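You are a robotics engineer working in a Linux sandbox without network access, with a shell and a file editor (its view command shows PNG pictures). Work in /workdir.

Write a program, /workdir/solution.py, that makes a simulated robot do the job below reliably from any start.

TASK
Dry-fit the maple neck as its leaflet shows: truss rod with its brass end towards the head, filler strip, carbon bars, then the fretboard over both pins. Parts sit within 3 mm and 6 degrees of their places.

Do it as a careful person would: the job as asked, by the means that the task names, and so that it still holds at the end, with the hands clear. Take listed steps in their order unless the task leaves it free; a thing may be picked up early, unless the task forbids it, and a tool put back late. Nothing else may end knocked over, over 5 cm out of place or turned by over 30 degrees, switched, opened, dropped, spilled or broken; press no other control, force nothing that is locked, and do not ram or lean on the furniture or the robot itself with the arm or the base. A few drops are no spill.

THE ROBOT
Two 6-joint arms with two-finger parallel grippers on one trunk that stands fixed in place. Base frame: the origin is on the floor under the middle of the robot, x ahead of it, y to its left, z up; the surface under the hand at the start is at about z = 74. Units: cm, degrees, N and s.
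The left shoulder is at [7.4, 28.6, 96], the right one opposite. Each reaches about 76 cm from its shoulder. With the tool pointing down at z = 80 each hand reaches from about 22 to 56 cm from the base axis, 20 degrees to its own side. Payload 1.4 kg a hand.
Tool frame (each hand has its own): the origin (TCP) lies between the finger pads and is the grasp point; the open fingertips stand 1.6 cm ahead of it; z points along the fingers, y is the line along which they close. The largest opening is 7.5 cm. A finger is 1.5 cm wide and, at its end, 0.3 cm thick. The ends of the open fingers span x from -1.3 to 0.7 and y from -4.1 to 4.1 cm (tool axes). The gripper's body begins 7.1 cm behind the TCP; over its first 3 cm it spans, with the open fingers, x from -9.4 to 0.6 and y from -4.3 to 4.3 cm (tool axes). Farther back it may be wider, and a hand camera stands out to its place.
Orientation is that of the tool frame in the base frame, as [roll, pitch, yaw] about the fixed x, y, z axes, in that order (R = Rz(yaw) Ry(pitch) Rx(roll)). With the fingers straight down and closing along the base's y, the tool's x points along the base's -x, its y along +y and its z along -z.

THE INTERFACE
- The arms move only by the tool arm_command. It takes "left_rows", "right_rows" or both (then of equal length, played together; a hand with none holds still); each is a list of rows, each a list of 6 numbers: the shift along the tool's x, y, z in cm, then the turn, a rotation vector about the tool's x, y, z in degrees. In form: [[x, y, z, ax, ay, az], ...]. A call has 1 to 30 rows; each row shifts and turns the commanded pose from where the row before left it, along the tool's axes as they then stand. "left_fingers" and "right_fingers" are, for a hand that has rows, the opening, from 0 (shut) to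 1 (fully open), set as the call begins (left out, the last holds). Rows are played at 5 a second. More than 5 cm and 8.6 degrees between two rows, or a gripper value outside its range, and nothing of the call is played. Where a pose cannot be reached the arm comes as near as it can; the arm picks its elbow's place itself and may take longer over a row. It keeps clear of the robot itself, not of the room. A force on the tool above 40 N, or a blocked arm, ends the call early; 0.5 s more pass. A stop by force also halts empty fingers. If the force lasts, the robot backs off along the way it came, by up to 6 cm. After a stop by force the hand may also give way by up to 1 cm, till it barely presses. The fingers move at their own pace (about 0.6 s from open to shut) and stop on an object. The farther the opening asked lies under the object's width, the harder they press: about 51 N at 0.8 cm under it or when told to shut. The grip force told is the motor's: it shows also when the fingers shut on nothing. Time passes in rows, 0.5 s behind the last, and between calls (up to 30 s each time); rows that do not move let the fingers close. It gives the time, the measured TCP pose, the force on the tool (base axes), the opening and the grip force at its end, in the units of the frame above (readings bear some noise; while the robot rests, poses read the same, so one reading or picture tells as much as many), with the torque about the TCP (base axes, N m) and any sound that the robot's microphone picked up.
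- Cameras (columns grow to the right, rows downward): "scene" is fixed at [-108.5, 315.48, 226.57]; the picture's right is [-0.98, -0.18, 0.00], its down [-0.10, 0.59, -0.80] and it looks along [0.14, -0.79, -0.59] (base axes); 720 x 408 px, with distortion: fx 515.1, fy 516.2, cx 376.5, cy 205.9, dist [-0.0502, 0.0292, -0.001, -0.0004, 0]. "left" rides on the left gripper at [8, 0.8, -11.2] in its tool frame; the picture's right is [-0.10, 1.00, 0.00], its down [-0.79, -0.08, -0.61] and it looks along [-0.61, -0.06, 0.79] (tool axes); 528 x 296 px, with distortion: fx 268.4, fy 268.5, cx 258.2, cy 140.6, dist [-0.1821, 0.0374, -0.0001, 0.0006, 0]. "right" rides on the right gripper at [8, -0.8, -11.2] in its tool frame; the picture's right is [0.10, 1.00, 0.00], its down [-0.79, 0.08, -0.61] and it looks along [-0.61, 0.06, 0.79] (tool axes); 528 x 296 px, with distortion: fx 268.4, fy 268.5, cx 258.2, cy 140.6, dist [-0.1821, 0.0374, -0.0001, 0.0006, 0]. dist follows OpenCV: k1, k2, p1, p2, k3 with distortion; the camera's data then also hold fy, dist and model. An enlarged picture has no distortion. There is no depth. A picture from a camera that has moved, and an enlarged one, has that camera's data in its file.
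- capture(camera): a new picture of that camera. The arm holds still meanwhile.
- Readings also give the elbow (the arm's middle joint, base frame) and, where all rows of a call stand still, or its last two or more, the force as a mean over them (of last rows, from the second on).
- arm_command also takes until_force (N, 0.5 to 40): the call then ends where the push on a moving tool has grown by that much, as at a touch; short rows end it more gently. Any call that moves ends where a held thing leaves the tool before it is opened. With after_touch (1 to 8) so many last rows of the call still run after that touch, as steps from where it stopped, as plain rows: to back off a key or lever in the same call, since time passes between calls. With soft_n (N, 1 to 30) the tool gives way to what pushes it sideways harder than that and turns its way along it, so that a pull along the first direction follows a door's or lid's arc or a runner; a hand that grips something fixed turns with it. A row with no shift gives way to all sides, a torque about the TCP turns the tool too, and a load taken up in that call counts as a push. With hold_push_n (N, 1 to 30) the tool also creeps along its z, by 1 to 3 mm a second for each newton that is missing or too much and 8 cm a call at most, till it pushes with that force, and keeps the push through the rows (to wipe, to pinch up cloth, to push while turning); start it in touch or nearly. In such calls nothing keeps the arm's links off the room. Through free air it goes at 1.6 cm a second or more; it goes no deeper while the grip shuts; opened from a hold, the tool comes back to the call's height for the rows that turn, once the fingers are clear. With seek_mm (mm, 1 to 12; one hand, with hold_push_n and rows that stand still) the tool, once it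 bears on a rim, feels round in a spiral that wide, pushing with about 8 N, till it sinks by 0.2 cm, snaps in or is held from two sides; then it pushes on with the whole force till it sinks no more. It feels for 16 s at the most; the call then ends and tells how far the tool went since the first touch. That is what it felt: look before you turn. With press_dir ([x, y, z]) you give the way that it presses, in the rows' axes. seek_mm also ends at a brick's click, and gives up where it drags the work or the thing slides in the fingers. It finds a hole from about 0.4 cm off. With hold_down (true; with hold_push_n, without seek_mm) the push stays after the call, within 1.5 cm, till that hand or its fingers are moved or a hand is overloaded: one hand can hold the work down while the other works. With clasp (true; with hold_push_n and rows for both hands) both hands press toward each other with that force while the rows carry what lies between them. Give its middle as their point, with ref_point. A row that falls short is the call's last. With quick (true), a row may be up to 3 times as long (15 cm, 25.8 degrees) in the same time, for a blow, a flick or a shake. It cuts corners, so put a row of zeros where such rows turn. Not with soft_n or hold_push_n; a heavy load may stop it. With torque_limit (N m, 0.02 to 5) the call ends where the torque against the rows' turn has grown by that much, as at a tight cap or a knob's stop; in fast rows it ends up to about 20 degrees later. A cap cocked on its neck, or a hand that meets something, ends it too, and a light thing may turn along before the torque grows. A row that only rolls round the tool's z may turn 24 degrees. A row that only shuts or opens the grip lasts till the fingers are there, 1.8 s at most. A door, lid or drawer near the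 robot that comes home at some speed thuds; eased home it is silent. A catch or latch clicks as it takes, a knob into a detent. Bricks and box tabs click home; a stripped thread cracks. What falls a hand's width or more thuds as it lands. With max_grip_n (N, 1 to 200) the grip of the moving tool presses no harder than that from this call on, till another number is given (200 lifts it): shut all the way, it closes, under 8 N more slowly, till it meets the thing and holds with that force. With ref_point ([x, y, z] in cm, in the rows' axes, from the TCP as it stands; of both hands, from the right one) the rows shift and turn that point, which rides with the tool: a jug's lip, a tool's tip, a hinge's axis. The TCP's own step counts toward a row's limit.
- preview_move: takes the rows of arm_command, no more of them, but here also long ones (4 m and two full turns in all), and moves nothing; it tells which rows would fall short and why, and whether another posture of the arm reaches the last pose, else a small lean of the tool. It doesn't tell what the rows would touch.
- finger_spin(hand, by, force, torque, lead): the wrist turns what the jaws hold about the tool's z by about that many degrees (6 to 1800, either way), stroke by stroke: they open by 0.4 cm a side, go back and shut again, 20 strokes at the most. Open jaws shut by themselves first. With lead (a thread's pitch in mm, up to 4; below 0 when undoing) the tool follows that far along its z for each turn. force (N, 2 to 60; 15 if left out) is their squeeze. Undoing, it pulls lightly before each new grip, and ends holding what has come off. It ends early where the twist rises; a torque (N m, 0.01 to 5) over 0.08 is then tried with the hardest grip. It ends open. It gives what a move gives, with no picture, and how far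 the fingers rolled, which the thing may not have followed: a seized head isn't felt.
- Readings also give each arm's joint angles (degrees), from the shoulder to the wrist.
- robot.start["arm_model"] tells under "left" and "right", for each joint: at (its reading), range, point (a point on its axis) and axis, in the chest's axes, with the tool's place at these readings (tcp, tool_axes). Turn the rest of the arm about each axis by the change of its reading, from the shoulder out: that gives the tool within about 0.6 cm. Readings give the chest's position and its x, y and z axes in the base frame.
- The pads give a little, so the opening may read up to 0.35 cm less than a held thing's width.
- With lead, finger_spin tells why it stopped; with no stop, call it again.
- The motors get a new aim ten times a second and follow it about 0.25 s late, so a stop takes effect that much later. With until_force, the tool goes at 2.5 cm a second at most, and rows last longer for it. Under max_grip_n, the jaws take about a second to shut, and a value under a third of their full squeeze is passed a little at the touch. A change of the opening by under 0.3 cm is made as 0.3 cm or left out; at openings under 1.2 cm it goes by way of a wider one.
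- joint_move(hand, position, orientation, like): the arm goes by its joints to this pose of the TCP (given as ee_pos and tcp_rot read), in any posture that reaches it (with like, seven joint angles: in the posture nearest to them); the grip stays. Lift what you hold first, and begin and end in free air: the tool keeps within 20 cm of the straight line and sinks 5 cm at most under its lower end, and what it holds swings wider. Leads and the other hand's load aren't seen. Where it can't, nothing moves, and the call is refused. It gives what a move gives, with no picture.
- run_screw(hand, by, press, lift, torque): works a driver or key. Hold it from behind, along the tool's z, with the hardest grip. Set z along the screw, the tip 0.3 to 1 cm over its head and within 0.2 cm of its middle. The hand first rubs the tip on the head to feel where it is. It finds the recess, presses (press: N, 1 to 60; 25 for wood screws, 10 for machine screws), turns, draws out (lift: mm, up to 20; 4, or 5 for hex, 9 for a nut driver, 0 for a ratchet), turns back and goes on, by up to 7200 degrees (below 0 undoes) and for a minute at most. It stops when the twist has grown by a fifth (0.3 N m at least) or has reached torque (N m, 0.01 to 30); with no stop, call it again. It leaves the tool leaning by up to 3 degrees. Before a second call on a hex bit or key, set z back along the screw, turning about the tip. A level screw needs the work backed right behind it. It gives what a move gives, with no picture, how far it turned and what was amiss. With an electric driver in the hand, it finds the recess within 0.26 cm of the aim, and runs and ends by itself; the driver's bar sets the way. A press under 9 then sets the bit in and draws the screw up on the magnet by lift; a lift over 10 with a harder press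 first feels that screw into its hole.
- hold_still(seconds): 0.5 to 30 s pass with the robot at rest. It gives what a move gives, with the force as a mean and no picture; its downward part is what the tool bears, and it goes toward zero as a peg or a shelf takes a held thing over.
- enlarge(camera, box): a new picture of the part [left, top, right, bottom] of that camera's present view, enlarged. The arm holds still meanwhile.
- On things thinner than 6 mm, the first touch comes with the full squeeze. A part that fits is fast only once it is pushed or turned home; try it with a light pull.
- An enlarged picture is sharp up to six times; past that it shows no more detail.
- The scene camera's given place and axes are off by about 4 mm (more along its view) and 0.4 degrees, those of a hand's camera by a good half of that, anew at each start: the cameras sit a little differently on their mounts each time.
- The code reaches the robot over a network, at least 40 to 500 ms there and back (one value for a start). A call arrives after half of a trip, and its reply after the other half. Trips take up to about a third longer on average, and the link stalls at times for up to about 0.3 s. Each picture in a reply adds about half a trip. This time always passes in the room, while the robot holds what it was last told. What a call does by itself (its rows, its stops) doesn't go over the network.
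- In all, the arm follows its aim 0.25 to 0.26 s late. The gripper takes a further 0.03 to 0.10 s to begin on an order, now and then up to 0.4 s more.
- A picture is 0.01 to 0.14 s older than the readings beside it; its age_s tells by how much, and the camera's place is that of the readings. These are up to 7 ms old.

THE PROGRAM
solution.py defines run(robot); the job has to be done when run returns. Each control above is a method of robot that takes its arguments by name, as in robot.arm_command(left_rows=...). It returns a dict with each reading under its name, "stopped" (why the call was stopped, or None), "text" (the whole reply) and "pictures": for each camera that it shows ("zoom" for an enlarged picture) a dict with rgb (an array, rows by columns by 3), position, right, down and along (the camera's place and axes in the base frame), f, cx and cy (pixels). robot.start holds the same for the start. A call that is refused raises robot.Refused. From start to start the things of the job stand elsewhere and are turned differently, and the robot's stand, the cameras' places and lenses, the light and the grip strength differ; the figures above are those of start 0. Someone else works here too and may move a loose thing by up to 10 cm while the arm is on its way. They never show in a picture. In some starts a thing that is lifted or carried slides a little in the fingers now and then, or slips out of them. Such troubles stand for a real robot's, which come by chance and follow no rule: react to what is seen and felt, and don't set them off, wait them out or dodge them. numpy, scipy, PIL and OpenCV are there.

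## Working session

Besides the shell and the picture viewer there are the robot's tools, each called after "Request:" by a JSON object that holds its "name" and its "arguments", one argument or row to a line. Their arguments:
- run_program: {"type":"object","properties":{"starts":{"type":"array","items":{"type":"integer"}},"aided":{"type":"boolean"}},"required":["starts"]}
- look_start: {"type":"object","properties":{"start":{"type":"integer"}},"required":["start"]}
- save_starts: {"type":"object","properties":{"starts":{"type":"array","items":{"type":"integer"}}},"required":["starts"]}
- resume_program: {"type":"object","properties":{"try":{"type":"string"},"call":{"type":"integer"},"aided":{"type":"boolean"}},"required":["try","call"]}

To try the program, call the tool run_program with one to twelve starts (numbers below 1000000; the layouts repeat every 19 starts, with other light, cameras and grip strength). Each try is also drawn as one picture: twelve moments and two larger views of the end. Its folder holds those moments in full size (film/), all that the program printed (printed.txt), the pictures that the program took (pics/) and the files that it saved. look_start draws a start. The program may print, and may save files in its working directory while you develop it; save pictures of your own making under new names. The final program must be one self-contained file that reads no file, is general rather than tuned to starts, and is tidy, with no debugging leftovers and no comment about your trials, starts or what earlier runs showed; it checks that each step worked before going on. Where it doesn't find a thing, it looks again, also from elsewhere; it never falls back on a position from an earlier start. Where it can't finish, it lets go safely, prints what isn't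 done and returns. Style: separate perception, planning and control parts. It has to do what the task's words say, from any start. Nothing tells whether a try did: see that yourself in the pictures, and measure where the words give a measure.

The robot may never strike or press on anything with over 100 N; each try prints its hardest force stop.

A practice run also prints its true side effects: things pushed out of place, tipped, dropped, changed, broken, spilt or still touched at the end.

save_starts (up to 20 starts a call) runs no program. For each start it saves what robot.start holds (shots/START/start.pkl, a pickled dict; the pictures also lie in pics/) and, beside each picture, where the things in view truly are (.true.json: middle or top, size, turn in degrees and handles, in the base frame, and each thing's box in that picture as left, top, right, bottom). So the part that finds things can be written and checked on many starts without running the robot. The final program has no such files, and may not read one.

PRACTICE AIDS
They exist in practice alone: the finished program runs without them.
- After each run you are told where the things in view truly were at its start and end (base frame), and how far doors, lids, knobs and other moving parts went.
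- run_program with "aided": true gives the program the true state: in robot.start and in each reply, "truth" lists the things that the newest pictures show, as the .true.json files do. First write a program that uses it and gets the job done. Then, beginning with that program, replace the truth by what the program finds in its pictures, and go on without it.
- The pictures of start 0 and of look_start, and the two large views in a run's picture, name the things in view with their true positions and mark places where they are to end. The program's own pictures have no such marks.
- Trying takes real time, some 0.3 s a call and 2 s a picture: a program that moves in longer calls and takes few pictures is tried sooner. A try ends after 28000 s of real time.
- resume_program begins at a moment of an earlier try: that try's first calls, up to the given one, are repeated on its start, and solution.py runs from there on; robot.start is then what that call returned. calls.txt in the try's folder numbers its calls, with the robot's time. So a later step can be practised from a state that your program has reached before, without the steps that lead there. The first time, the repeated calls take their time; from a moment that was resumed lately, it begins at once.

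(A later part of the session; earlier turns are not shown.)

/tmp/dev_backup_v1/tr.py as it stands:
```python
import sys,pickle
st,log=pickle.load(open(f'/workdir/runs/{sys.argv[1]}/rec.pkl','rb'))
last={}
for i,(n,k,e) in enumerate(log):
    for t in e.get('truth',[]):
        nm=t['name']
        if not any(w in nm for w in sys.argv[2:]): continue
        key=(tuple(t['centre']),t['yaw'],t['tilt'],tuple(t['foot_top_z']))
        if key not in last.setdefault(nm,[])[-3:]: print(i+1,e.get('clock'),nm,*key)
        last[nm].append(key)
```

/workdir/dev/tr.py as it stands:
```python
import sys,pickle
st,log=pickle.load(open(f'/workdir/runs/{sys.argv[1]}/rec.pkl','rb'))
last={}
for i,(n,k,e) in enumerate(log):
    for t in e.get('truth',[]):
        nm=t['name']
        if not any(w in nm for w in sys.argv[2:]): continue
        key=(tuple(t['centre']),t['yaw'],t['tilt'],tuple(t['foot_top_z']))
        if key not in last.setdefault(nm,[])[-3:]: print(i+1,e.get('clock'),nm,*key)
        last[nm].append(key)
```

```bash
cd /workdir; awk '/DROP rod/,/FAILED/' runs/048_start2/log.txt | grep -v "^   go" | cut -c1-170 | head -150; cat dev/sh.py dev/raw.py dev/rp.py dev/dbg.py
```

```text
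[ 43.3] DROP rod carry 0.4 from z 8.3 -> x 1.4 out -8.7 yaw -0 tilt 0 z [0.  0.9]
[ 43.3] TROUBLE dropped
   pic 23 r z1.0 neck 283/0.98 |neck [ 0.22  0.06 -0.  ] [-0.23 -0.57  0.21]
[ 51.5]    colour r [ 0.13 -0.43]
   pic 24 l z1.0 neck 384/0.97 |neck [-0.48 -0.01 -0.47] [-0.48  0.53  0.1 ]
   pic 25 l z3.0 neck 474/1.00
[ 55.4]    colour l [ 0.06 -0.15]
[ 55.4] far wall rod -0.14 -1.01
[ 55.4] rims [np.float64(1.0), np.float64(1.0)]
   pic 26 r z1.0 neck 367/1.00 |neck [ 0.1  -0.04 -0.17] [-0.09 -0.35  0.01]
   pic 27 r z3.1 neck 415/1.00
[ 59.3]    colour r [-0.   -0.05]
[ 59.3] far wall rod -0.03 -1.0
[ 59.3] rims [np.float64(1.0), np.float64(1.0)]
[ 59.3] rod r there False proud [] []
   pic 28 l z1.0 neck 435/0.94 |neck [-0.13  0.1   0.18] [ 0.11 -0.03 -0.05]
   pic 29 r z1.0 neck 449/0.99 rod 17/0.97
[ 65.6] candidates [(-8.2, array([ 41.2, -12.6,  76.2]))]
   pic 30 l z1.0
   pic 31 r z1.0
   pic 32 l z4.3
   pic 33 r z3.2
   pic 34 l z3.0 rod 123/0.96/0.92 rod 122/0.96/0.92 |rod [-1.89 -0.46 -0.01] [0.05 0.05 0.41] |rod [0.09 0.13 0.01] [ 0.06  0.01 -0.24]
[ 65.6]   roll 0 -> 0 [ 41.02 -10.84  76.13] 30.4
[ 65.6]   roll 0 -> 2 [ 41.04 -11.23  75.91] 18.9
[ 65.6]   roll 30 -> 16 [ 40.92 -11.22  76.02] 9.4
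[ 65.6]   roll -30 -> -12 [ 40.87 -10.79  76.33] 7.0
[ 65.6]   roll 55 -> 55 [ 40.53 -11.28  75.46] -9.7
[ 65.6]   roll -55 -> -66 [ 41.91 -12.36  74.78] 5.1
[ 65.6]   roll 90 -> 100 [ 40.89 -12.18  74.5 ] -25.9
[ 65.6]   roll 0 -> 1 [ 41.28 -12.22  74.87] 26.0
[ 65.6]   roll 30 -> 16 [ 41.22 -12.29  74.91] 10.6
[ 65.6]   roll -30 -> -1 [ 41.43 -12.06  74.83] 26.1
[ 65.6]   roll 55 -> 53 [ 40.79 -11.9   74.74] -13.9
[ 65.6]   roll -55 -> -70 [ 41.62 -12.45  74.7 ] -6.1
[ 65.6]   roll 90 -> 91 [ 40.77 -11.95  74.51] -40.1
   pic 35 l z4.3
   pic 36 r z3.2 rod 110/0.66/0.00
   pic 37 l z2.9 rod 122/0.97/0.93
[ 65.6] ends [{0}, {3}]
   pic 38 l z1.0 neck 375/0.93 |neck [-0.    0.05  0.15] [ 0.13 -0.24  0.  ]
   pic 39 r z1.0 neck 391/0.96 rod 114/0.82/0.62
[ 77.8] candidates [(2.2, array([ 40.7, -12.3,  76.2]))]
   pic 40 l z1.0
   pic 41 r z1.0
   pic 42 l z4.1
   pic 43 r z3.3
   pic 44 l z3.3
   pic 45 r z3.7 rod 131/0.79/0.48 rod 116/0.99/1.00 rod 116/0.99/1.00 |rod [ 0.33 -0.36 -0.03] [ 0.15 -0.01  0.02] |rod [-0.66  0.24  0.01] [0.09 0.01 0.14] |rod [ 0.65 
[ 77.8]   roll 0 -> 0 [ 40.67 -11.97  76.15] 45.7
[ 77.8]   roll 0 -> 3 [ 40.78 -11.99  75.91] 35.6
[ 77.8]   roll 30 -> 29 [ 40.59 -12.    75.99] 5.1
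[ 77.8]   roll -30 -> -46 [ 41.27 -12.02  75.56] 25.7
[ 77.8]   roll 55 -> 62 [ 40.28 -12.01  75.58] 26.2
[ 77.8]   roll -55 -> -52 [ 41.76 -12.13  74.8 ] 53.0
[ 77.8]   roll 90 -> 69 [ 40.46 -12.33  75.41] 4.9
[ 77.8]   roll 0 -> 2 [ 41.32 -12.15  74.81] 82.9
[ 77.8]   roll 30 -> 35 [ 41.19 -12.17  74.87] 9.3
[ 77.8]   roll -30 -> -50 [ 41.58 -12.18  74.76] 33.2
[ 77.8]   roll 55 -> 66 [ 40.71 -12.17  74.51] 48.4
[ 77.8]   roll -55 -> -57 [ 40.94 -12.33  74.6 ] -21.3
[ 77.8]   roll 90 -> 72 [ 40.74 -12.21  74.51] 26.5
   pic 46 l z4.0 rod 131/0.97/1.00
   pic 47 r z3.3 rod 116/1.00/1.00
   pic 48 l z3.4 rod 110/0.95/0.96
   pic 49 r z3.7 rod 118/1.00/1.00
[ 77.8] ends [{3}, {3}]
[ 77.8] truss rod right [ 41.32 -12.15  74.82] grip [ 0.21 -0.    1.28] [ 0. 10.  0.]
   pic 50 l z1.0 neck 216/1.00
   pic 51 r z1.0 neck 200/0.99
   pic 52 l z1.0
   pic 53 r z1.0
   pic 54 l z2.4
   pic 55 r z4.8
   pic 56 l z3.6 rod 129/0.62/0.02 rod 124/0.80/0.51 rod 130/0.62/0.02 |rod [ 0.01 -1.17 -0.02] [-0.    0.01  0.04] |rod [-0.55  0.03  0.01] [-0.12  0.   -0.04]
[ 99.6]   roll 0 -> 0 [ 40.3  -11.56  76.14] 3.8
[ 99.6]   roll 0 -> -2 [40.74 -9.85 75.67] 2.1
[ 99.6]   roll 30 -> 9 [ 41.07 -12.16  75.4 ] 48.6
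[ 99.6]   roll -30 -> -29 [ 41.25 -14.4   76.27] -50.8
[ 99.6]   roll 55 -> 50 [ 41.69 -12.15  77.13] -31.7
[ 99.6]   roll -55 -> -42 [ 41.77 -12.13  75.89] -32.1
[ 99.6]   roll 90 -> 74 [ 40.88 -12.24  74.63] 15.2
[ 99.6]   roll 0 -> 3 [ 41.23 -12.21  74.91] 46.4
[ 99.6]   roll 30 -> 34 [ 40.73 -12.19  74.64] -2.8
[ 99.6]   roll -30 -> -41 [ 41.75 -12.36  74.77] 2.2
[ 99.6]   roll 55 -> 70 [ 40.9  -12.31  74.58] 15.2
[ 99.6]   roll -55 -> -48 [ 41.73 -12.35  74.74] -0.3
[ 99.6]   roll 90 -> 75 [ 40.87 -12.25  74.6 ] -0.2
   pic 57 l z1.0 neck 213/1.00 rod 108/0.82/0.66 rod 105/0.82/0.67 |rod [ 0.01  0.11 -0.1 ] [-0.57 -0.12 -0.07]
   pic 58 r z1.0 neck 199/0.99 rod 73/0.92 |rod [ 0.02  0.11 -0.03] [-0.57  0.04  0.1 ]
   pic 59 l z2.3 neck 159/1.00 rod 136/0.95/0.93 |rod [-0.    0.16  0.03] [-1.07 -0.02  0.02]
[ 99.6] see [3, 2, 3]
[ 99.6] brass -1 [0.02 0.03 0.37 0.02]
   pic 60 r z2.4 neck 32/1.00 rod 66/1.00 |rod [ 0.08  0.13 -0.11] [-0.93  0.06  0.18]
[109.2] grasp miss [-0.22  0.1   1.6 ]
   pic 61 r z2.4 neck 32/1.00 rod 64/1.00
[111.7] grasp miss [-0.01  0.12  0.07]
[113.7] gap 0.0
[113.7] TROUBLE the truss rod is not in the fingers
[117.9] truss rod right [ 41.28 -12.28  75.22] grip [ 0.45 -0.    1.27] [ 0. 15.  0.]
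   pic 62 l z1.0 neck 207/1.00
   pic 63 r z1.0 neck 175/1.00
   pic 64 l z1.0
   pic 65 r z1.0
   pic 66 l z2.4
   pic 67 l z3.5
   pic 68 r z3.2 rod 10/0.70 rod 10/0.70 |rod [-0.01  0.65 -0.  ] [0.09 0.01 0.04]
[129.0]   roll 0 -> 0 [ 41.95 -12.3   76.15] -6.7
[129.0]   roll 0 -> 4 [ 41.86 -12.29  76.15] -15.5
[129.0]   roll 30 -> 38 [ 40.97 -11.51  76.19] -2.3
[129.0]   roll -30 -> -42 [ 41.93 -10.07  75.73] -14.3
[129.0]   roll 55 -> 47 [ 40.97 -11.53  76.16] -4.5
[129.0]   roll -55 -> -54 [ 42.61 -12.46  74.81] 12.6
[129.0]   roll 90 -> 93 [ 41.48 -10.34  74.63] -4.6
[129.0]   roll 0 -> -12 [ 41.42 -12.29  74.95] -24.2
[129.0]   roll 30 -> 36 [ 41.84 -12.18  75.23] -2.6
[129.0]   roll -30 -> -19 [ 41.74 -12.29  74.68] -20.7
[129.0]   roll 55 -> 72 [ 41.42 -12.13  75.05] -6.6
[129.0]   roll -55 -> -70 [ 41.84 -12.28  74.46] -29.4
[129.0]   roll 90 -> 92 [ 41.49 -10.35  74.61] -19.8
   pic 69 l z1.0 neck 211/1.00 rod 68/0.91/0.85 |rod [-0.01 -0.05 -0.08] [0.44 0.01 0.01]
   pic 70 r z1.0 neck 176/1.00 rod 77/0.75 |rod [0.01 0.07 0.07] [-0.55 -0.01  0.  ]
   pic 71 l z3.5 neck 130/1.00 rod 111/0.71/0.79 |rod [-0.   -0.02 -0.14] [0.69 0.   0.  ]
[129.0] see [3, 2, 3]
[129.0] TROUBLE the truss rod lies otherwise than it seemed
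[140.0] truss rod right [ 42.67 -12.52  74.69] grip [ 2.18 -0.    1.24] [0. 5. 0.]
   pic 72 l z1.0 neck 218/1.00
   pic 73 r z1.0 neck 213/1.00 |neck [-0.15 -0.03  0.03] [0.02 0.17 0.1 ]
   pic 74 l z1.0
   pic 75 r z1.0
   pic 76 l z3.3
   pic 77 l z3.5
   pic 78 r z3.0 rod 49/0.61 rod 48/0.63 |rod [-0.02  0.2   0.  ] [0.12 0.   0.7 ]
[144.2]   roll 0 -> 0 [ 42.46 -12.53  76.15] -21.2
[144.2]   roll 0 -> 3 [ 42.43 -12.53  76.15] -34.6
[144.2]   roll 30 -> 36 [ 41.28 -12.46  75.82] -12.4
[144.2]   roll -30 -> -35 [ 42.7  -12.54  76.  ] -11.2
[144.2]   roll 55 -> 47 [ 42.25 -12.5   76.86] -2.9
[144.2]   roll -55 -> -48 [ 42.84 -12.55  75.86] -12.8
[144.2]   roll 90 -> 93 [ 41.78 -12.3   74.33] 53.0
[144.2]   roll 0 -> 2 [ 42.15 -12.11  74.93] -10.4
[144.2]   roll 30 -> 36 [ 41.97 -12.31  74.99] -21.2
[144.2]   roll -30 -> -42 [ 42.46 -12.19  74.89] 3.7
[144.2]   roll 55 -> 49 [ 41.8  -12.13  75.03] -15.6
[144.2]   roll -55 -> -62 [ 42.67 -12.3   74.64] 7.9
[144.2]   roll 90 -> 93 [ 41.79 -12.3   74.33] 37.7
   pic 79 l z1.0 neck 223/1.00 rod 107/0.89/0.83
   pic 80 r z1.0 neck 217/0.99 rod 84/0.90/0.98
   pic 81 l z2.2 neck 202/1.00 rod 145/0.98/0.98
[144.2] see [3, 3, 3]
import sys,cv2; sys.path.insert(0,'/workdir/dev')
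from dbg import sheet
d=sys.argv[1]; d=d if d.startswith('v/') else f'runs/{d}/dbg'
ns=[]
for a in sys.argv[2:]:
    if '-' in a: x,y=a.split('-'); ns+=list(range(int(x),int(y)+1))
    else: ns.append(int(a))
ims=[cv2.imread(f'/workdir/{d}/{n:03d}.jpg') for n in ns]
sheet([i for i in ims if i is not None],2 if len(ns)<=4 else 3,'/workdir/v/s.png')
"""raw pictures by debug number: raw.py RUN n n n"""
import sys; sys.path.insert(0,'/workdir/dev')
import pickle,cv2,numpy as np
from dbg import sheet
ims=[]
for a in sys.argv[1:]:
    if '_' in a:
        st,log=pickle.load(open(f'/workdir/runs/{a}/rec.pkl','rb')); P=[list(e['pictures'].values())[0] for n,k,e in log if n in('capture','enlarge')]; continue
    im=cv2.imdecode(P[int(a)-1]['rgb'],1)[::-1,::-1,::-1].copy(); cv2.putText(im,a,(4,14),0,.5,(0,255,255)); ims.append(im)
sheet(ims,2 if len(ims)<=4 else 3,'/workdir/v/s.png')
"""replay with a hook on tell: from rp import *; replay(run, hook, until)"""
import sys; sys.path.insert(0,'/workdir/dev')
from harness import *
def replay(run,hook,until=1e9,board=False,sayhook=None):
    r=Replay('/workdir/runs/'+run+'/rec.pkl'); F=Fitter(r); core.caller=caller
    if board: F.parts=F.parts[4:]
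    def t(*a):
        if r.clock>until: raise SystemExit
        hook(F,r,a)
    core.tell=t; core.say=(lambda *a:sayhook(F,r,a)) if sayhook else (lambda *a:None)
    try: F.run()
    except (SystemExit,Trouble) as e: print(run,'end',e)
    return F
import cv2,numpy as np
def overlay(pic,samples_list,sc=1.5,text='',mask=None):
    im=cv2.resize(pic.rgb.clip(0,255).astype(np.uint8)[...,::-1],None,fx=sc,fy=sc,interpolation=cv2.INTER_CUBIC)
    if mask is not None:
        m=cv2.resize(mask.astype(np.uint8),im.shape[1::-1],interpolation=0); cs,_=cv2.findContours(m,cv2.RETR_LIST,cv2.CHAIN_APPROX_NONE); cv2.drawContours(im,cs,-1,(255,0,255),1)
    for s in samples_list:
        if s is None: continue
        for u,w in zip(s.pixels,s.weights):
            cv2.circle(im,tuple(np.int32(((u+.5)*sc-.5)*16)),14,(255,255,0) if w>.25 else (0,0,255),-1,cv2.LINE_AA,4)
    im=im[::-1,::-1].copy(); cv2.putText(im,text,(4,14),0,.45,(0,255,255),1); return im
def sheet(ims,cols,out):
    H=max(i.shape[0] for i in ims);W=max(i.shape[1] for i in ims)
    M=np.zeros((H*((len(ims)+cols-1)//cols),W*cols,3),np.uint8)
    for k,i in enumerate(ims): M[k//cols*H:k//cols*H+i.shape[0],k%cols*W:k%cols*W+i.shape[1]]=i
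    cv2.imwrite(out,M)
def hidmask(b,hand):
    p=b.arms[hand].picture; u,v=np.meshgrid(np.arange(0,528,2)+.5,np.arange(0,296,2)+.5)
    K=np.array([[p.focal[0],0,p.centre[0]],[0,p.focal[1],p.centre[1]],[0,0,1]])
    xy=cv2.undistortPointsIter(np.stack([u,v],-1).reshape(-1,1,2),K,np.array(p.dist if p.dist is not None else np.zeros(5),float),None,None,(3,30,1e-9)).reshape(-1,2)
    m=b.hider(hand)(np.c_[xy,np.ones(len(xy))]*60).reshape(u.shape); return m
```

```bash
cd /workdir; python3 dev/sh.py 048_start2 50-61; python3 dev/tr.py 048_start2 rod | head
```

```text
1 2.3 truss rod (35.5, -12.4, 75.7) -91.0 0 (75.2, 76.1)
28 37.1 truss rod (35.6, -12.6, 81.2) -91.0 1 (80.6, 81.9)
31 None truss rod (35.6, -12.5, 81.2) -91.0 1 (80.6, 81.9)
32 None truss rod (35.6, -12.5, 81.3) -91.0 1 (80.6, 81.9)
33 40.5 truss rod (40.9, -11.6, 81.8) -91.0 1 (81.1, 82.5)
34 41.8 truss rod (40.9, -11.7, 74.5) -91.0 0 (74.0, 74.9)
88 113.7 truss rod (41.8, -11.7, 74.4) -91.0 90 (73.9, 74.9)
```

View /workdir/v/s.png

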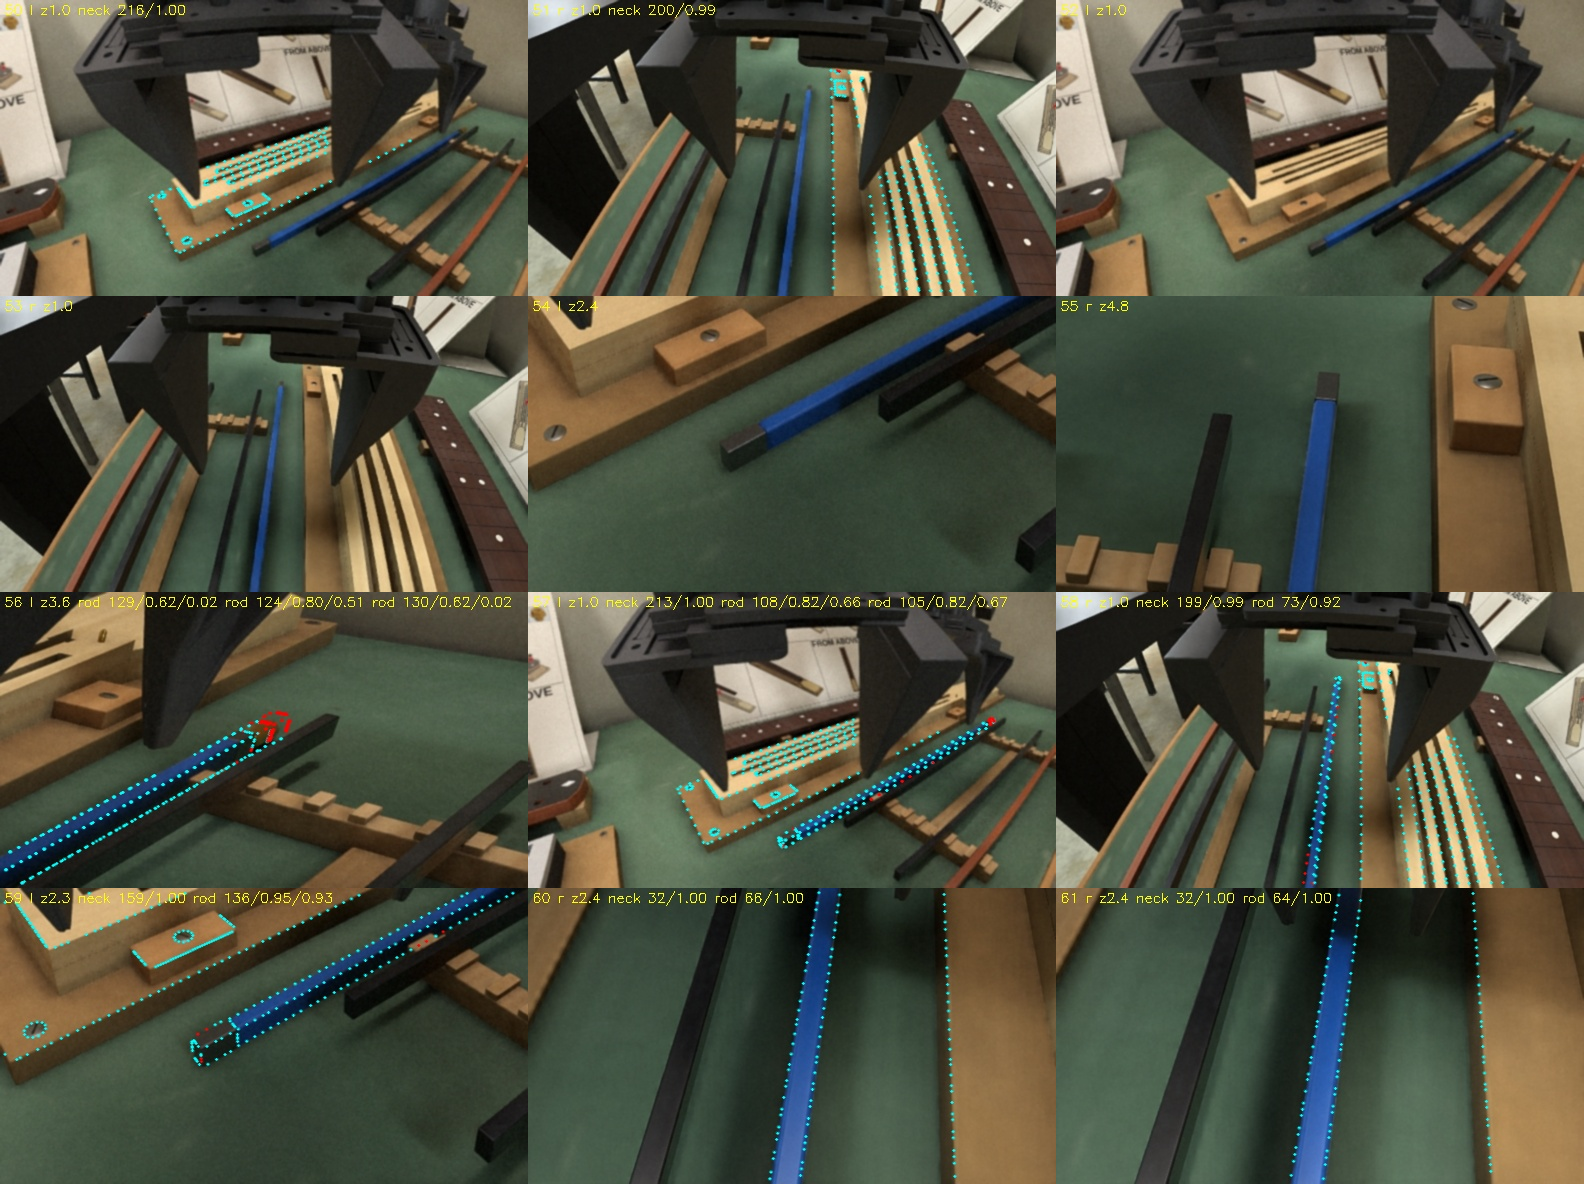

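```bash
cd /workdir; python3 dev/tr.py 048_start1 "slotted fret" | tail -32; awk '/DROP board/,/FAILED/' runs/048_start8/log.txt | grep -E "grasp miss|TROUBLE|grip|go l" | cut -c1-200 | head -40;  python3 dev/tr.py 048_start8 "rod" | tail -8; awk '/DROP rod/,/OK truss/' runs/048_start8/log.txt | grep -E "colour|far wall|rims|there|pinched|drawn|pic" | cut -c1-100 | tail -42
```

```text
1 2.7 slotted fretboard (44.4, -41.7, 75.5) -135.0 0 (75.2, 75.8)
537 None slotted fretboard (44.4, -41.7, 75.5) -135.0 0 (75.2, 75.9)
538 776.2 slotted fretboard (44.2, -41.4, 80.4) -136.0 1 (80.0, 80.9)
539 777.9 slotted fretboard (44.2, -41.4, 75.5) -135.0 0 (75.2, 75.8)
573 828.2 slotted fretboard (44.1, -41.3, 75.5) -135.0 0 (75.2, 75.8)
575 831.5 slotted fretboard (44.0, -41.3, 80.8) -135.0 0 (80.3, 81.2)
579 None slotted fretboard (44.0, -41.2, 80.8) -135.0 0 (80.3, 81.2)
580 838.8 slotted fretboard (44.1, -41.2, 80.8) -135.0 0 (80.4, 81.3)
581 841.2 slotted fretboard (47.1, -40.4, 75.5) -135.0 180 (75.2, 75.8)
647 929.9 slotted fretboard (47.1, -40.4, 75.5) -135.0 180 (75.2, 75.9)
649 933.5 slotted fretboard (46.8, -40.3, 80.8) -135.0 179 (80.2, 81.3)
650 None slotted fretboard (46.8, -40.3, 80.8) -135.0 179 (80.2, 81.4)
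654 938.3 slotted fretboard (39.8, -31.1, 78.0) -135.0 179 (77.4, 78.7)
[537.2] TROUBLE dropped
   go l 551s #428 [28.6 27.8 97.5] dq [-10.5 -49.   34.6  48.9   9.2  16.3] eq [-0.4  0.3 -1.5  0.6 -0.  -0.3] e [0.4  0.16 0.5 ] F [2.5, -1.9, 0.6] gap 7.46
   go l 554s #429 [50.3  7.  94.6] dq [ 25.8  35.4 -36.  -26.5  14.9  22.1] eq [ 0.1  0.1 -0.4  0.6  0.3  0.1] e [-0.06  0.05  0.09] F [-4.0, 2.9, -1.2] gap 7.46
[558.1] fretboard right [ 61.65 -10.83  75.78] grip [-4.41 -0.15  0.48] [ 7.92 39.5  -6.88]
   go l 571s #444 [59.3 12.6 85.8] dq [-12.4  22.  -18.9  -1.  -20.6 -37.5] eq [-0.1 -0.   0.  -0.6  0.   0. ] e [0.25 0.04 0.07] F [-7.0, 1.2, -0.9] gap 7.46
[577.5] grasp miss [ 0.17 -0.33  1.42]
[580.4] grasp miss [ 0.02 -0.31  1.47]
[583.2] grasp miss [ 0.02 -0.17  1.63]
[585.8] grasp miss [0.05 0.81 1.44]
[588.8] grasp miss [-0.07 -0.49  0.88]
[591.8] grasp miss [-0.11 -0.46  1.4 ]
[594.6] grasp miss [ 0.07 -0.51  1.08]
[597.7] grasp miss [-0.02 -0.33  1.41]
[600.3] grasp miss [-0.04  0.78  1.42]
[600.3] TROUBLE the fingers did not get to the fretboard
[606.5] fretboard right [ 61.59 -10.84  75.84] grip [-4.35 -0.12  0.42] [ 7.09 44.67 -3.72]
   go l 610s #477 [59.4 12.6 85.9] dq [ 0.2 -0.3  0.6  0.5  0.1 -0. ] eq [-0.3  0.3 -0.6 -0.4 -0.5 -0.1] e [0.38 0.03 0.11] F [4.5, -0.9, 0.0] gap 7.46
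[616.8] grasp miss [-0.13 -0.14  1.6 ]
[619.4] grasp miss [0.25 0.35 0.91]
[622.2] grasp miss [0.32 0.29 0.89]
[625.0] grasp miss [0.22 0.29 0.91]
[627.8] grasp miss [-0.06  0.11  0.9 ]
[630.6] grasp miss [-0.06  0.15  0.89]
[633.4] grasp miss [-0.02  0.21  0.89]
[636.2] grasp miss [0.04 0.2  0.89]
[639.0] grasp miss [0.02 0.21 0.89]
[639.0] TROUBLE the fingers did not get to the fretboard
[644.4] TROUBLE the fretboard is out of reach
   go l 653s #511 [28.6 27.8 97.4] dq [-12.7 -57.9  57.2  26.7   5.9  15.7] eq [-0.5 -0.  -1.1  0.3 -0.  -0.3] e [0.38 0.19 0.43] F [4.3, -0.6, 1.0] gap 7.46
   go l 661s #513 [49.9  7.  94.6] dq [ 26.3  34.5 -34.5 -26.7  15.   22.4] eq [-0.1  0.5 -0.9  0.6  0.2  0.1] e [0.16 0.02 0.09] F [-3.3, 2.1, -0.5] gap 7.46
[664.8] TROUBLE the fretboard is out of reach
   go l 675s #527 [28.6 27.8 97.5] dq [-25.6 -35.   36.6  25.9 -15.1 -22. ] eq [-0.6  0.2 -1.4  0.5 -0.2 -0.6] e [0.44 0.18 0.5 ] F [3.2, -1.5, 1.5] gap 7.46
   go l 682s #529 [49.9  7.  94.5] dq [ 26.3  34.3 -34.2 -27.   15.1  22.5] eq [-0.1  0.5 -0.8  0.5  0.1  0.1] e [ 0.12  0.01 -0.02] F [-2.1, 1.8, 0.2] gap 7.46
[685.3] TROUBLE the fretboard is out of reach
   go l 696s #543 [28.5 27.7 97.4] dq [-25.7 -34.9  36.4  26.  -15.  -22.1] eq [-0.5  0.2 -1.2  0.5 -0.2 -0.5] e [0.34 0.14 0.42] F [2.5, -0.9, 0.8] gap 7.46
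56 77.5 truss rod (52.5, -5.1, 77.7) -92.0 90 (77.3, 78.1)
75 105.6 truss rod (52.7, -5.2, 77.7) -93.0 90 (77.3, 78.1)
76 107.6 truss rod (52.5, -6.5, 77.7) -93.0 90 (77.3, 78.1)
354 444.9 truss rod (52.2, -6.5, 77.7) -93.0 90 (77.3, 78.1)
357 447.1 truss rod (52.1, -6.5, 77.7) -93.0 90 (77.3, 78.1)
360 454.3 truss rod (51.6, -6.4, 77.7) -91.0 90 (77.3, 78.1)
366 459.0 truss rod (51.5, -6.4, 77.7) -91.0 90 (77.3, 78.1)
370 462.4 truss rod (50.7, -6.4, 76.5) -89.0 90 (75.1, 77.9)
[ 58.6] rims [np.float64(1.0), np.float64(1.0)]
[ 58.6] rod r there True proud [-1] []
   pic 28 r z1.0 neck 362/0.88 neck 364/0.88
   pic 29 l z1.0 neck 286/0.95 neck 287/0.95 |neck [0.22 0.17 0.07] [ 0.09  0.22 -0.21]
   pic 30 r z2.8 neck 459/0.84 neck 460/0.84
   pic 31 l z2.6 neck 359/0.89 neck 359/0.89
   pic 32 l z2.1 neck 365/0.88 neck 366/0.88
[ 74.1] pinched 0.91 [ 0.02 -0.17 -0.03]
[ 76.2] drawn 0.9 [ 1.36 -0.63 -0.02]
   pic 33 r z1.0 neck 365/0.87
[ 82.2]    colour r [ 0.18 -0.35]
   pic 34 l z1.0 neck 390/0.91 |neck [-0.16 -0.04  0.01] [0.07 0.05 0.18]
   pic 35 l z3.0 neck 481/0.90
[ 88.0]    colour l [-0.52  0.99]
[ 88.0] far wall rod 0.52 -1.02
[ 88.0] rims [np.float64(0.44533935870399394), np.float64(0.9526806552560246)]
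   pic 36 r z1.0 neck 366/0.87
   pic 37 r z2.9 neck 430/0.82
[ 90.3]    colour r [-0.01 -0.04]
[ 90.3] far wall rod -0.02 -0.99
[ 90.3] rims [np.float64(1.0), np.float64(1.0)]
[ 90.3] rod r there True proud [-1] []
   pic 38 r z1.0 neck 361/0.87 neck 359/0.87
   pic 39 l z1.0 neck 290/0.97 neck 288/0.97
   pic 40 r z2.8 neck 462/0.82 neck 462/0.82
   pic 41 l z2.6 neck 365/0.88 neck 363/0.88
   pic 42 l z2.1 neck 366/0.87 neck 366/0.87
[105.6] pinched 0.88 [ 0.05 -0.17 -0.01]
[107.6] drawn 0.86 [ 1.4  -0.53  0.04]
   pic 43 r z1.0 neck 363/0.87
[113.0]    colour r [ 0.17 -0.33]
   pic 44 l z1.0 neck 387/0.90
   pic 45 l z3.0 neck 485/0.96
[118.8]    colour l [-0.43  0.66]
[118.8] far wall rod 0.62 -1.02
[118.8] rims [np.float64(0.8042088706129286), np.float64(0.8421121002570514)]
   pic 46 r z1.0 neck 371/0.87
   pic 47 r z2.9 neck 423/0.83
[120.8]    colour r [-0.02 -0.02]
[120.8] far wall rod -0.01 -0.99
[120.8] rims [np.float64(1.0), np.float64(1.0)]
[120.8] rod r there True proud [] []
```

```bash
cd /workdir; python3 - <<'E'
import glob,re,numpy as np,collections
rows=collections.defaultdict(list)
for f in sorted(glob.glob('runs/0[2-4]*/log.txt')):
    c=[]
    for l in open(f):
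        m=re.search(r'colour (\w) \[\s*(\S+)\s+(\S+?)\s*\]',l)
        if m: c.append((float(m[2]),float(m[3])))
        m=re.search(r'\] (rod|filler|bar) \w there (\w+) proud (\[.*?\])',l)
        if m:
            if len(c)>=3: rows[m[1]].append((f[5:-8],m[2],m[3],[x[m[1]!='filler'] for x in c[-3:]]))
            c=[]
for k,v in rows.items():
    thr=.31 if k=='filler' else .1
    ok=[r for r in v if r[1]=='True' and r[2]=='[]']; A=np.array([r[3] for r in ok])
    print(k,len(ok),'pct overhead',np.percentile(A[:,0],[0,5,50,95,100]),'sides',np.percentile(A[:,1:],[0,5,50,95,100]))
    for r in ok:
        if r[3][0]<thr+.05 or (k!='rod' and min(r[3][1:])<thr+.03): print('   ',r)
    for r in v:
        if r[1]=='False': print('  F',r)
E
```

```text
rod 17 pct overhead [-0.33   0.582  1.41   1.73   1.77 ] sides [-0.02   0.063  0.16   0.367  0.66 ]
    ('048_start8', 'True', '[]', [-0.33, 0.66, -0.02])
  F ('048_start1', 'False', '[]', [-0.55, -0.24, -0.44])
  F ('048_start2', 'False', '[]', [-0.43, -0.15, -0.05])
  F ('048_start4', 'False', '[]', [-0.07, -0.3, 0.0])
filler 12 pct overhead [0.32   0.3365 0.43   0.4915 0.53  ] sides [0.44 0.44 0.46 0.47 0.48]
    ('032_start46', 'True', '[]', [0.35, 0.46, 0.44])
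    ('047_start217', 'True', '[]', [0.32, 0.46, 0.45])
bar 38 pct overhead [-0.19   -0.1375  0.205   0.4015  0.42  ] sides [0.     0.37   0.41   0.4525 0.5   ]
    ('032_start45', 'True', '[]', [0.13, 0.4, 0.39])
    ('032_start45', 'True', '[]', [0.08, 0.38, 0.4])
    ('032_start55', 'True', '[]', [-0.08, 0.37, 0.41])
    ('032_start55', 'True', '[]', [-0.13, 0.38, 0.38])
    ('047_start212', 'True', '[]', [0.15, 0.4, 0.44])
    ('047_start212', 'True', '[]', [0.07, 0.42, 0.42])
    ('048_start0', 'True', '[]', [-0.06, 0.4, 0.42])
    ('048_start0', 'True', '[]', [-0.13, 0.39, 0.37])
    ('048_start10', 'True', '[]', [0.13, 0.42, 0.44])
    ('048_start3', 'True', '[]', [0.12, 0.39, 0.42])
    ('048_start4', 'True', '[]', [0.12, 0.46, 0.0])
    ('048_start4', 'True', '[]', [0.1, 0.42, 0.5])
    ('048_start5', 'True', '[]', [-0.19, 0.3, 0.43])
    ('048_start5', 'True', '[]', [-0.18, 0.31, 0.38])
  F ('048_start1', 'False', '[]', [-0.25, -0.31, -0.61])
  F ('048_start10', 'False', '[]', [-0.23, -0.07, -0.18])
  F ('048_start2', 'False', '[]', [-0.4, -0.24, -0.06])
```

```bash
cd /workdir; sed -n 1,95p dev/c1_geom.py; sed -n 1,38p dev/c3_vision.py
```

```text
import contextlib
import itertools

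import cv2
import numpy as np
from scipy.spatial import ConvexHull
from scipy.spatial.transform import Rotation

rad = np.radians
HANDS = ("left", "right")
X_AXIS, Y_AXIS, Z_AXIS = np.eye(3)


# ======================================================================================
# Geometry (cm and radians; poses are 4 x 4 matrices, twists are (shift, turn))
# ======================================================================================

CROSS = np.array([np.cross(np.eye(3), axis) for axis in np.eye(3)]).reshape(3, 9)


def skew(v):
    return (v @ CROSS).reshape(3, 3)


def rotation(vector):
    vector = np.asarray(vector, float)
    angle = np.linalg.norm(vector, axis=-1)[..., None, None]
    k = (vector @ CROSS).reshape(*vector.shape[:-1], 3, 3) / (angle + 1e-30)
    return np.eye(3) + np.sin(angle) * k + (1 - np.cos(angle)) * k @ k


def turn_of(matrix):
    return Rotation.from_matrix(matrix[..., :3, :3]).as_rotvec()


def pose_of(matrix, shift):
    pose = np.zeros((*np.broadcast_shapes(np.shape(matrix)[:-2], np.shape(shift)[:-1]), 4, 4))
    pose[..., :3, :3], pose[..., :3, 3], pose[..., 3, 3] = matrix, shift, 1
    return pose


def frame(shift=(0, 0, 0), turn=(0, 0, 0)):
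    return pose_of(turn if np.ndim(turn) == 2 else rotation(turn), shift)


def inverse(pose):
    matrix = np.swapaxes(pose[..., :3, :3], -1, -2)
    return pose_of(matrix, -(matrix @ pose[..., :3, 3:])[..., 0])


def apply(pose, points):
    shift = pose[:3, 3] if pose.ndim == 2 else pose[..., None, :3, 3]
    return np.asarray(points, float) @ np.swapaxes(pose[..., :3, :3], -1, -2) + shift


def turned_about(point, matrix):
    return pose_of(matrix, point - matrix @ point)


def adjoint(pose):
    """Maps a twist in the pose's own axes to a twist about the base's origin."""
    r = pose[:3, :3]
    return np.block([[r, skew(pose[:3, 3]) @ r], [np.zeros((3, 3)), r]])


def unit(v):
    return v / (np.linalg.norm(v, axis=-1, keepdims=True) + 1e-12)


def heading(pose):
    return np.arctan2(pose[1, 0], pose[0, 0])


def roll_of(pose):
    return np.arctan2(pose[2, 1], pose[2, 2])


class Hull:
    """A convex solid."""

    def __init__(self, corners):
        self.corners = np.asarray(corners, float)
        planes = ConvexHull(self.corners).equations
        self.planes = planes[np.unique(planes.round(5), axis=0, return_index=True)[1]]

    def blocks(self, eye, points, margin):
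        """Which lines of sight from eye to the points pass within margin of the solid."""
        start = self.planes[:, :3] @ eye + self.planes[:, 3] - margin
        rate = (points - eye) @ self.planes[:, :3].T
        at = -start / np.where(np.abs(rate) < 1e-9, 1e-9, rate)
        enter = np.where(rate < 0, at, 0).max(axis=1)
        leave = np.where(rate >= 0, at, 1).min(axis=1)
        return np.maximum(enter, 0) < np.minimum(leave, 1)

    def distance(self, points):


# ======================================================================================
# Perception 1: fitting a shape's edges to a picture
# ======================================================================================

class Picture:
    def __init__(self, data):
        self.rgb = cv2.GaussianBlur(np.asarray(data["rgb"], np.float32), (0, 0), 0.7)
        self.size = np.array(self.rgb.shape[1::-1])
        self.focal = np.array([data["f"], data.get("fy") or data["f"]])
        self.centre = np.array([data["cx"], data["cy"]]) - 0.5
        self.dist = data.get("dist")
        axes = np.transpose([data["right"], data["down"], data["along"]])
        self.told_pose = frame(data["position"], Rotation.from_matrix(axes).as_matrix())

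    def project(self, points):
        """Pixels of points in the camera's axes; far outside the picture for points out of view."""
        xy = points[..., :2] / np.maximum(points[..., 2:], 1e-3)
        r2 = (xy ** 2).sum(axis=-1, keepdims=True)
        if self.dist is not None:
            k1, k2, p1, p2, k3 = self.dist
            r = np.minimum(r2, 3.0)
            skewed = 2 * xy * (xy @ [[p2], [p1]]) + r * [p2, p1]
            xy = xy * (1 + r * (k1 + r * (k2 + r * k3))) + skewed
        return np.where((r2 < 3.0) & (points[..., 2:] > 1), xy * self.focal + self.centre, -1e4)

    def contains(self, pixels, border=0):
        return ((pixels >= border) & (pixels <= self.size - 1 - border)).all(axis=-1)

    def colours(self, pixels):
        flat = pixels.reshape(-1, 2).astype(np.float32)
        grid = np.r_[flat, np.zeros((-len(flat) % 500 + 500, 2), np.float32)].reshape(-1, 500, 2)
        found = cv2.remap(self.rgb, grid, None, cv2.INTER_LINEAR, borderMode=cv2.BORDER_REPLICATE)
        return found.reshape(-1, 3)[:len(flat)].reshape(*pixels.shape[:-1], 3)


class EdgeSamples:
```

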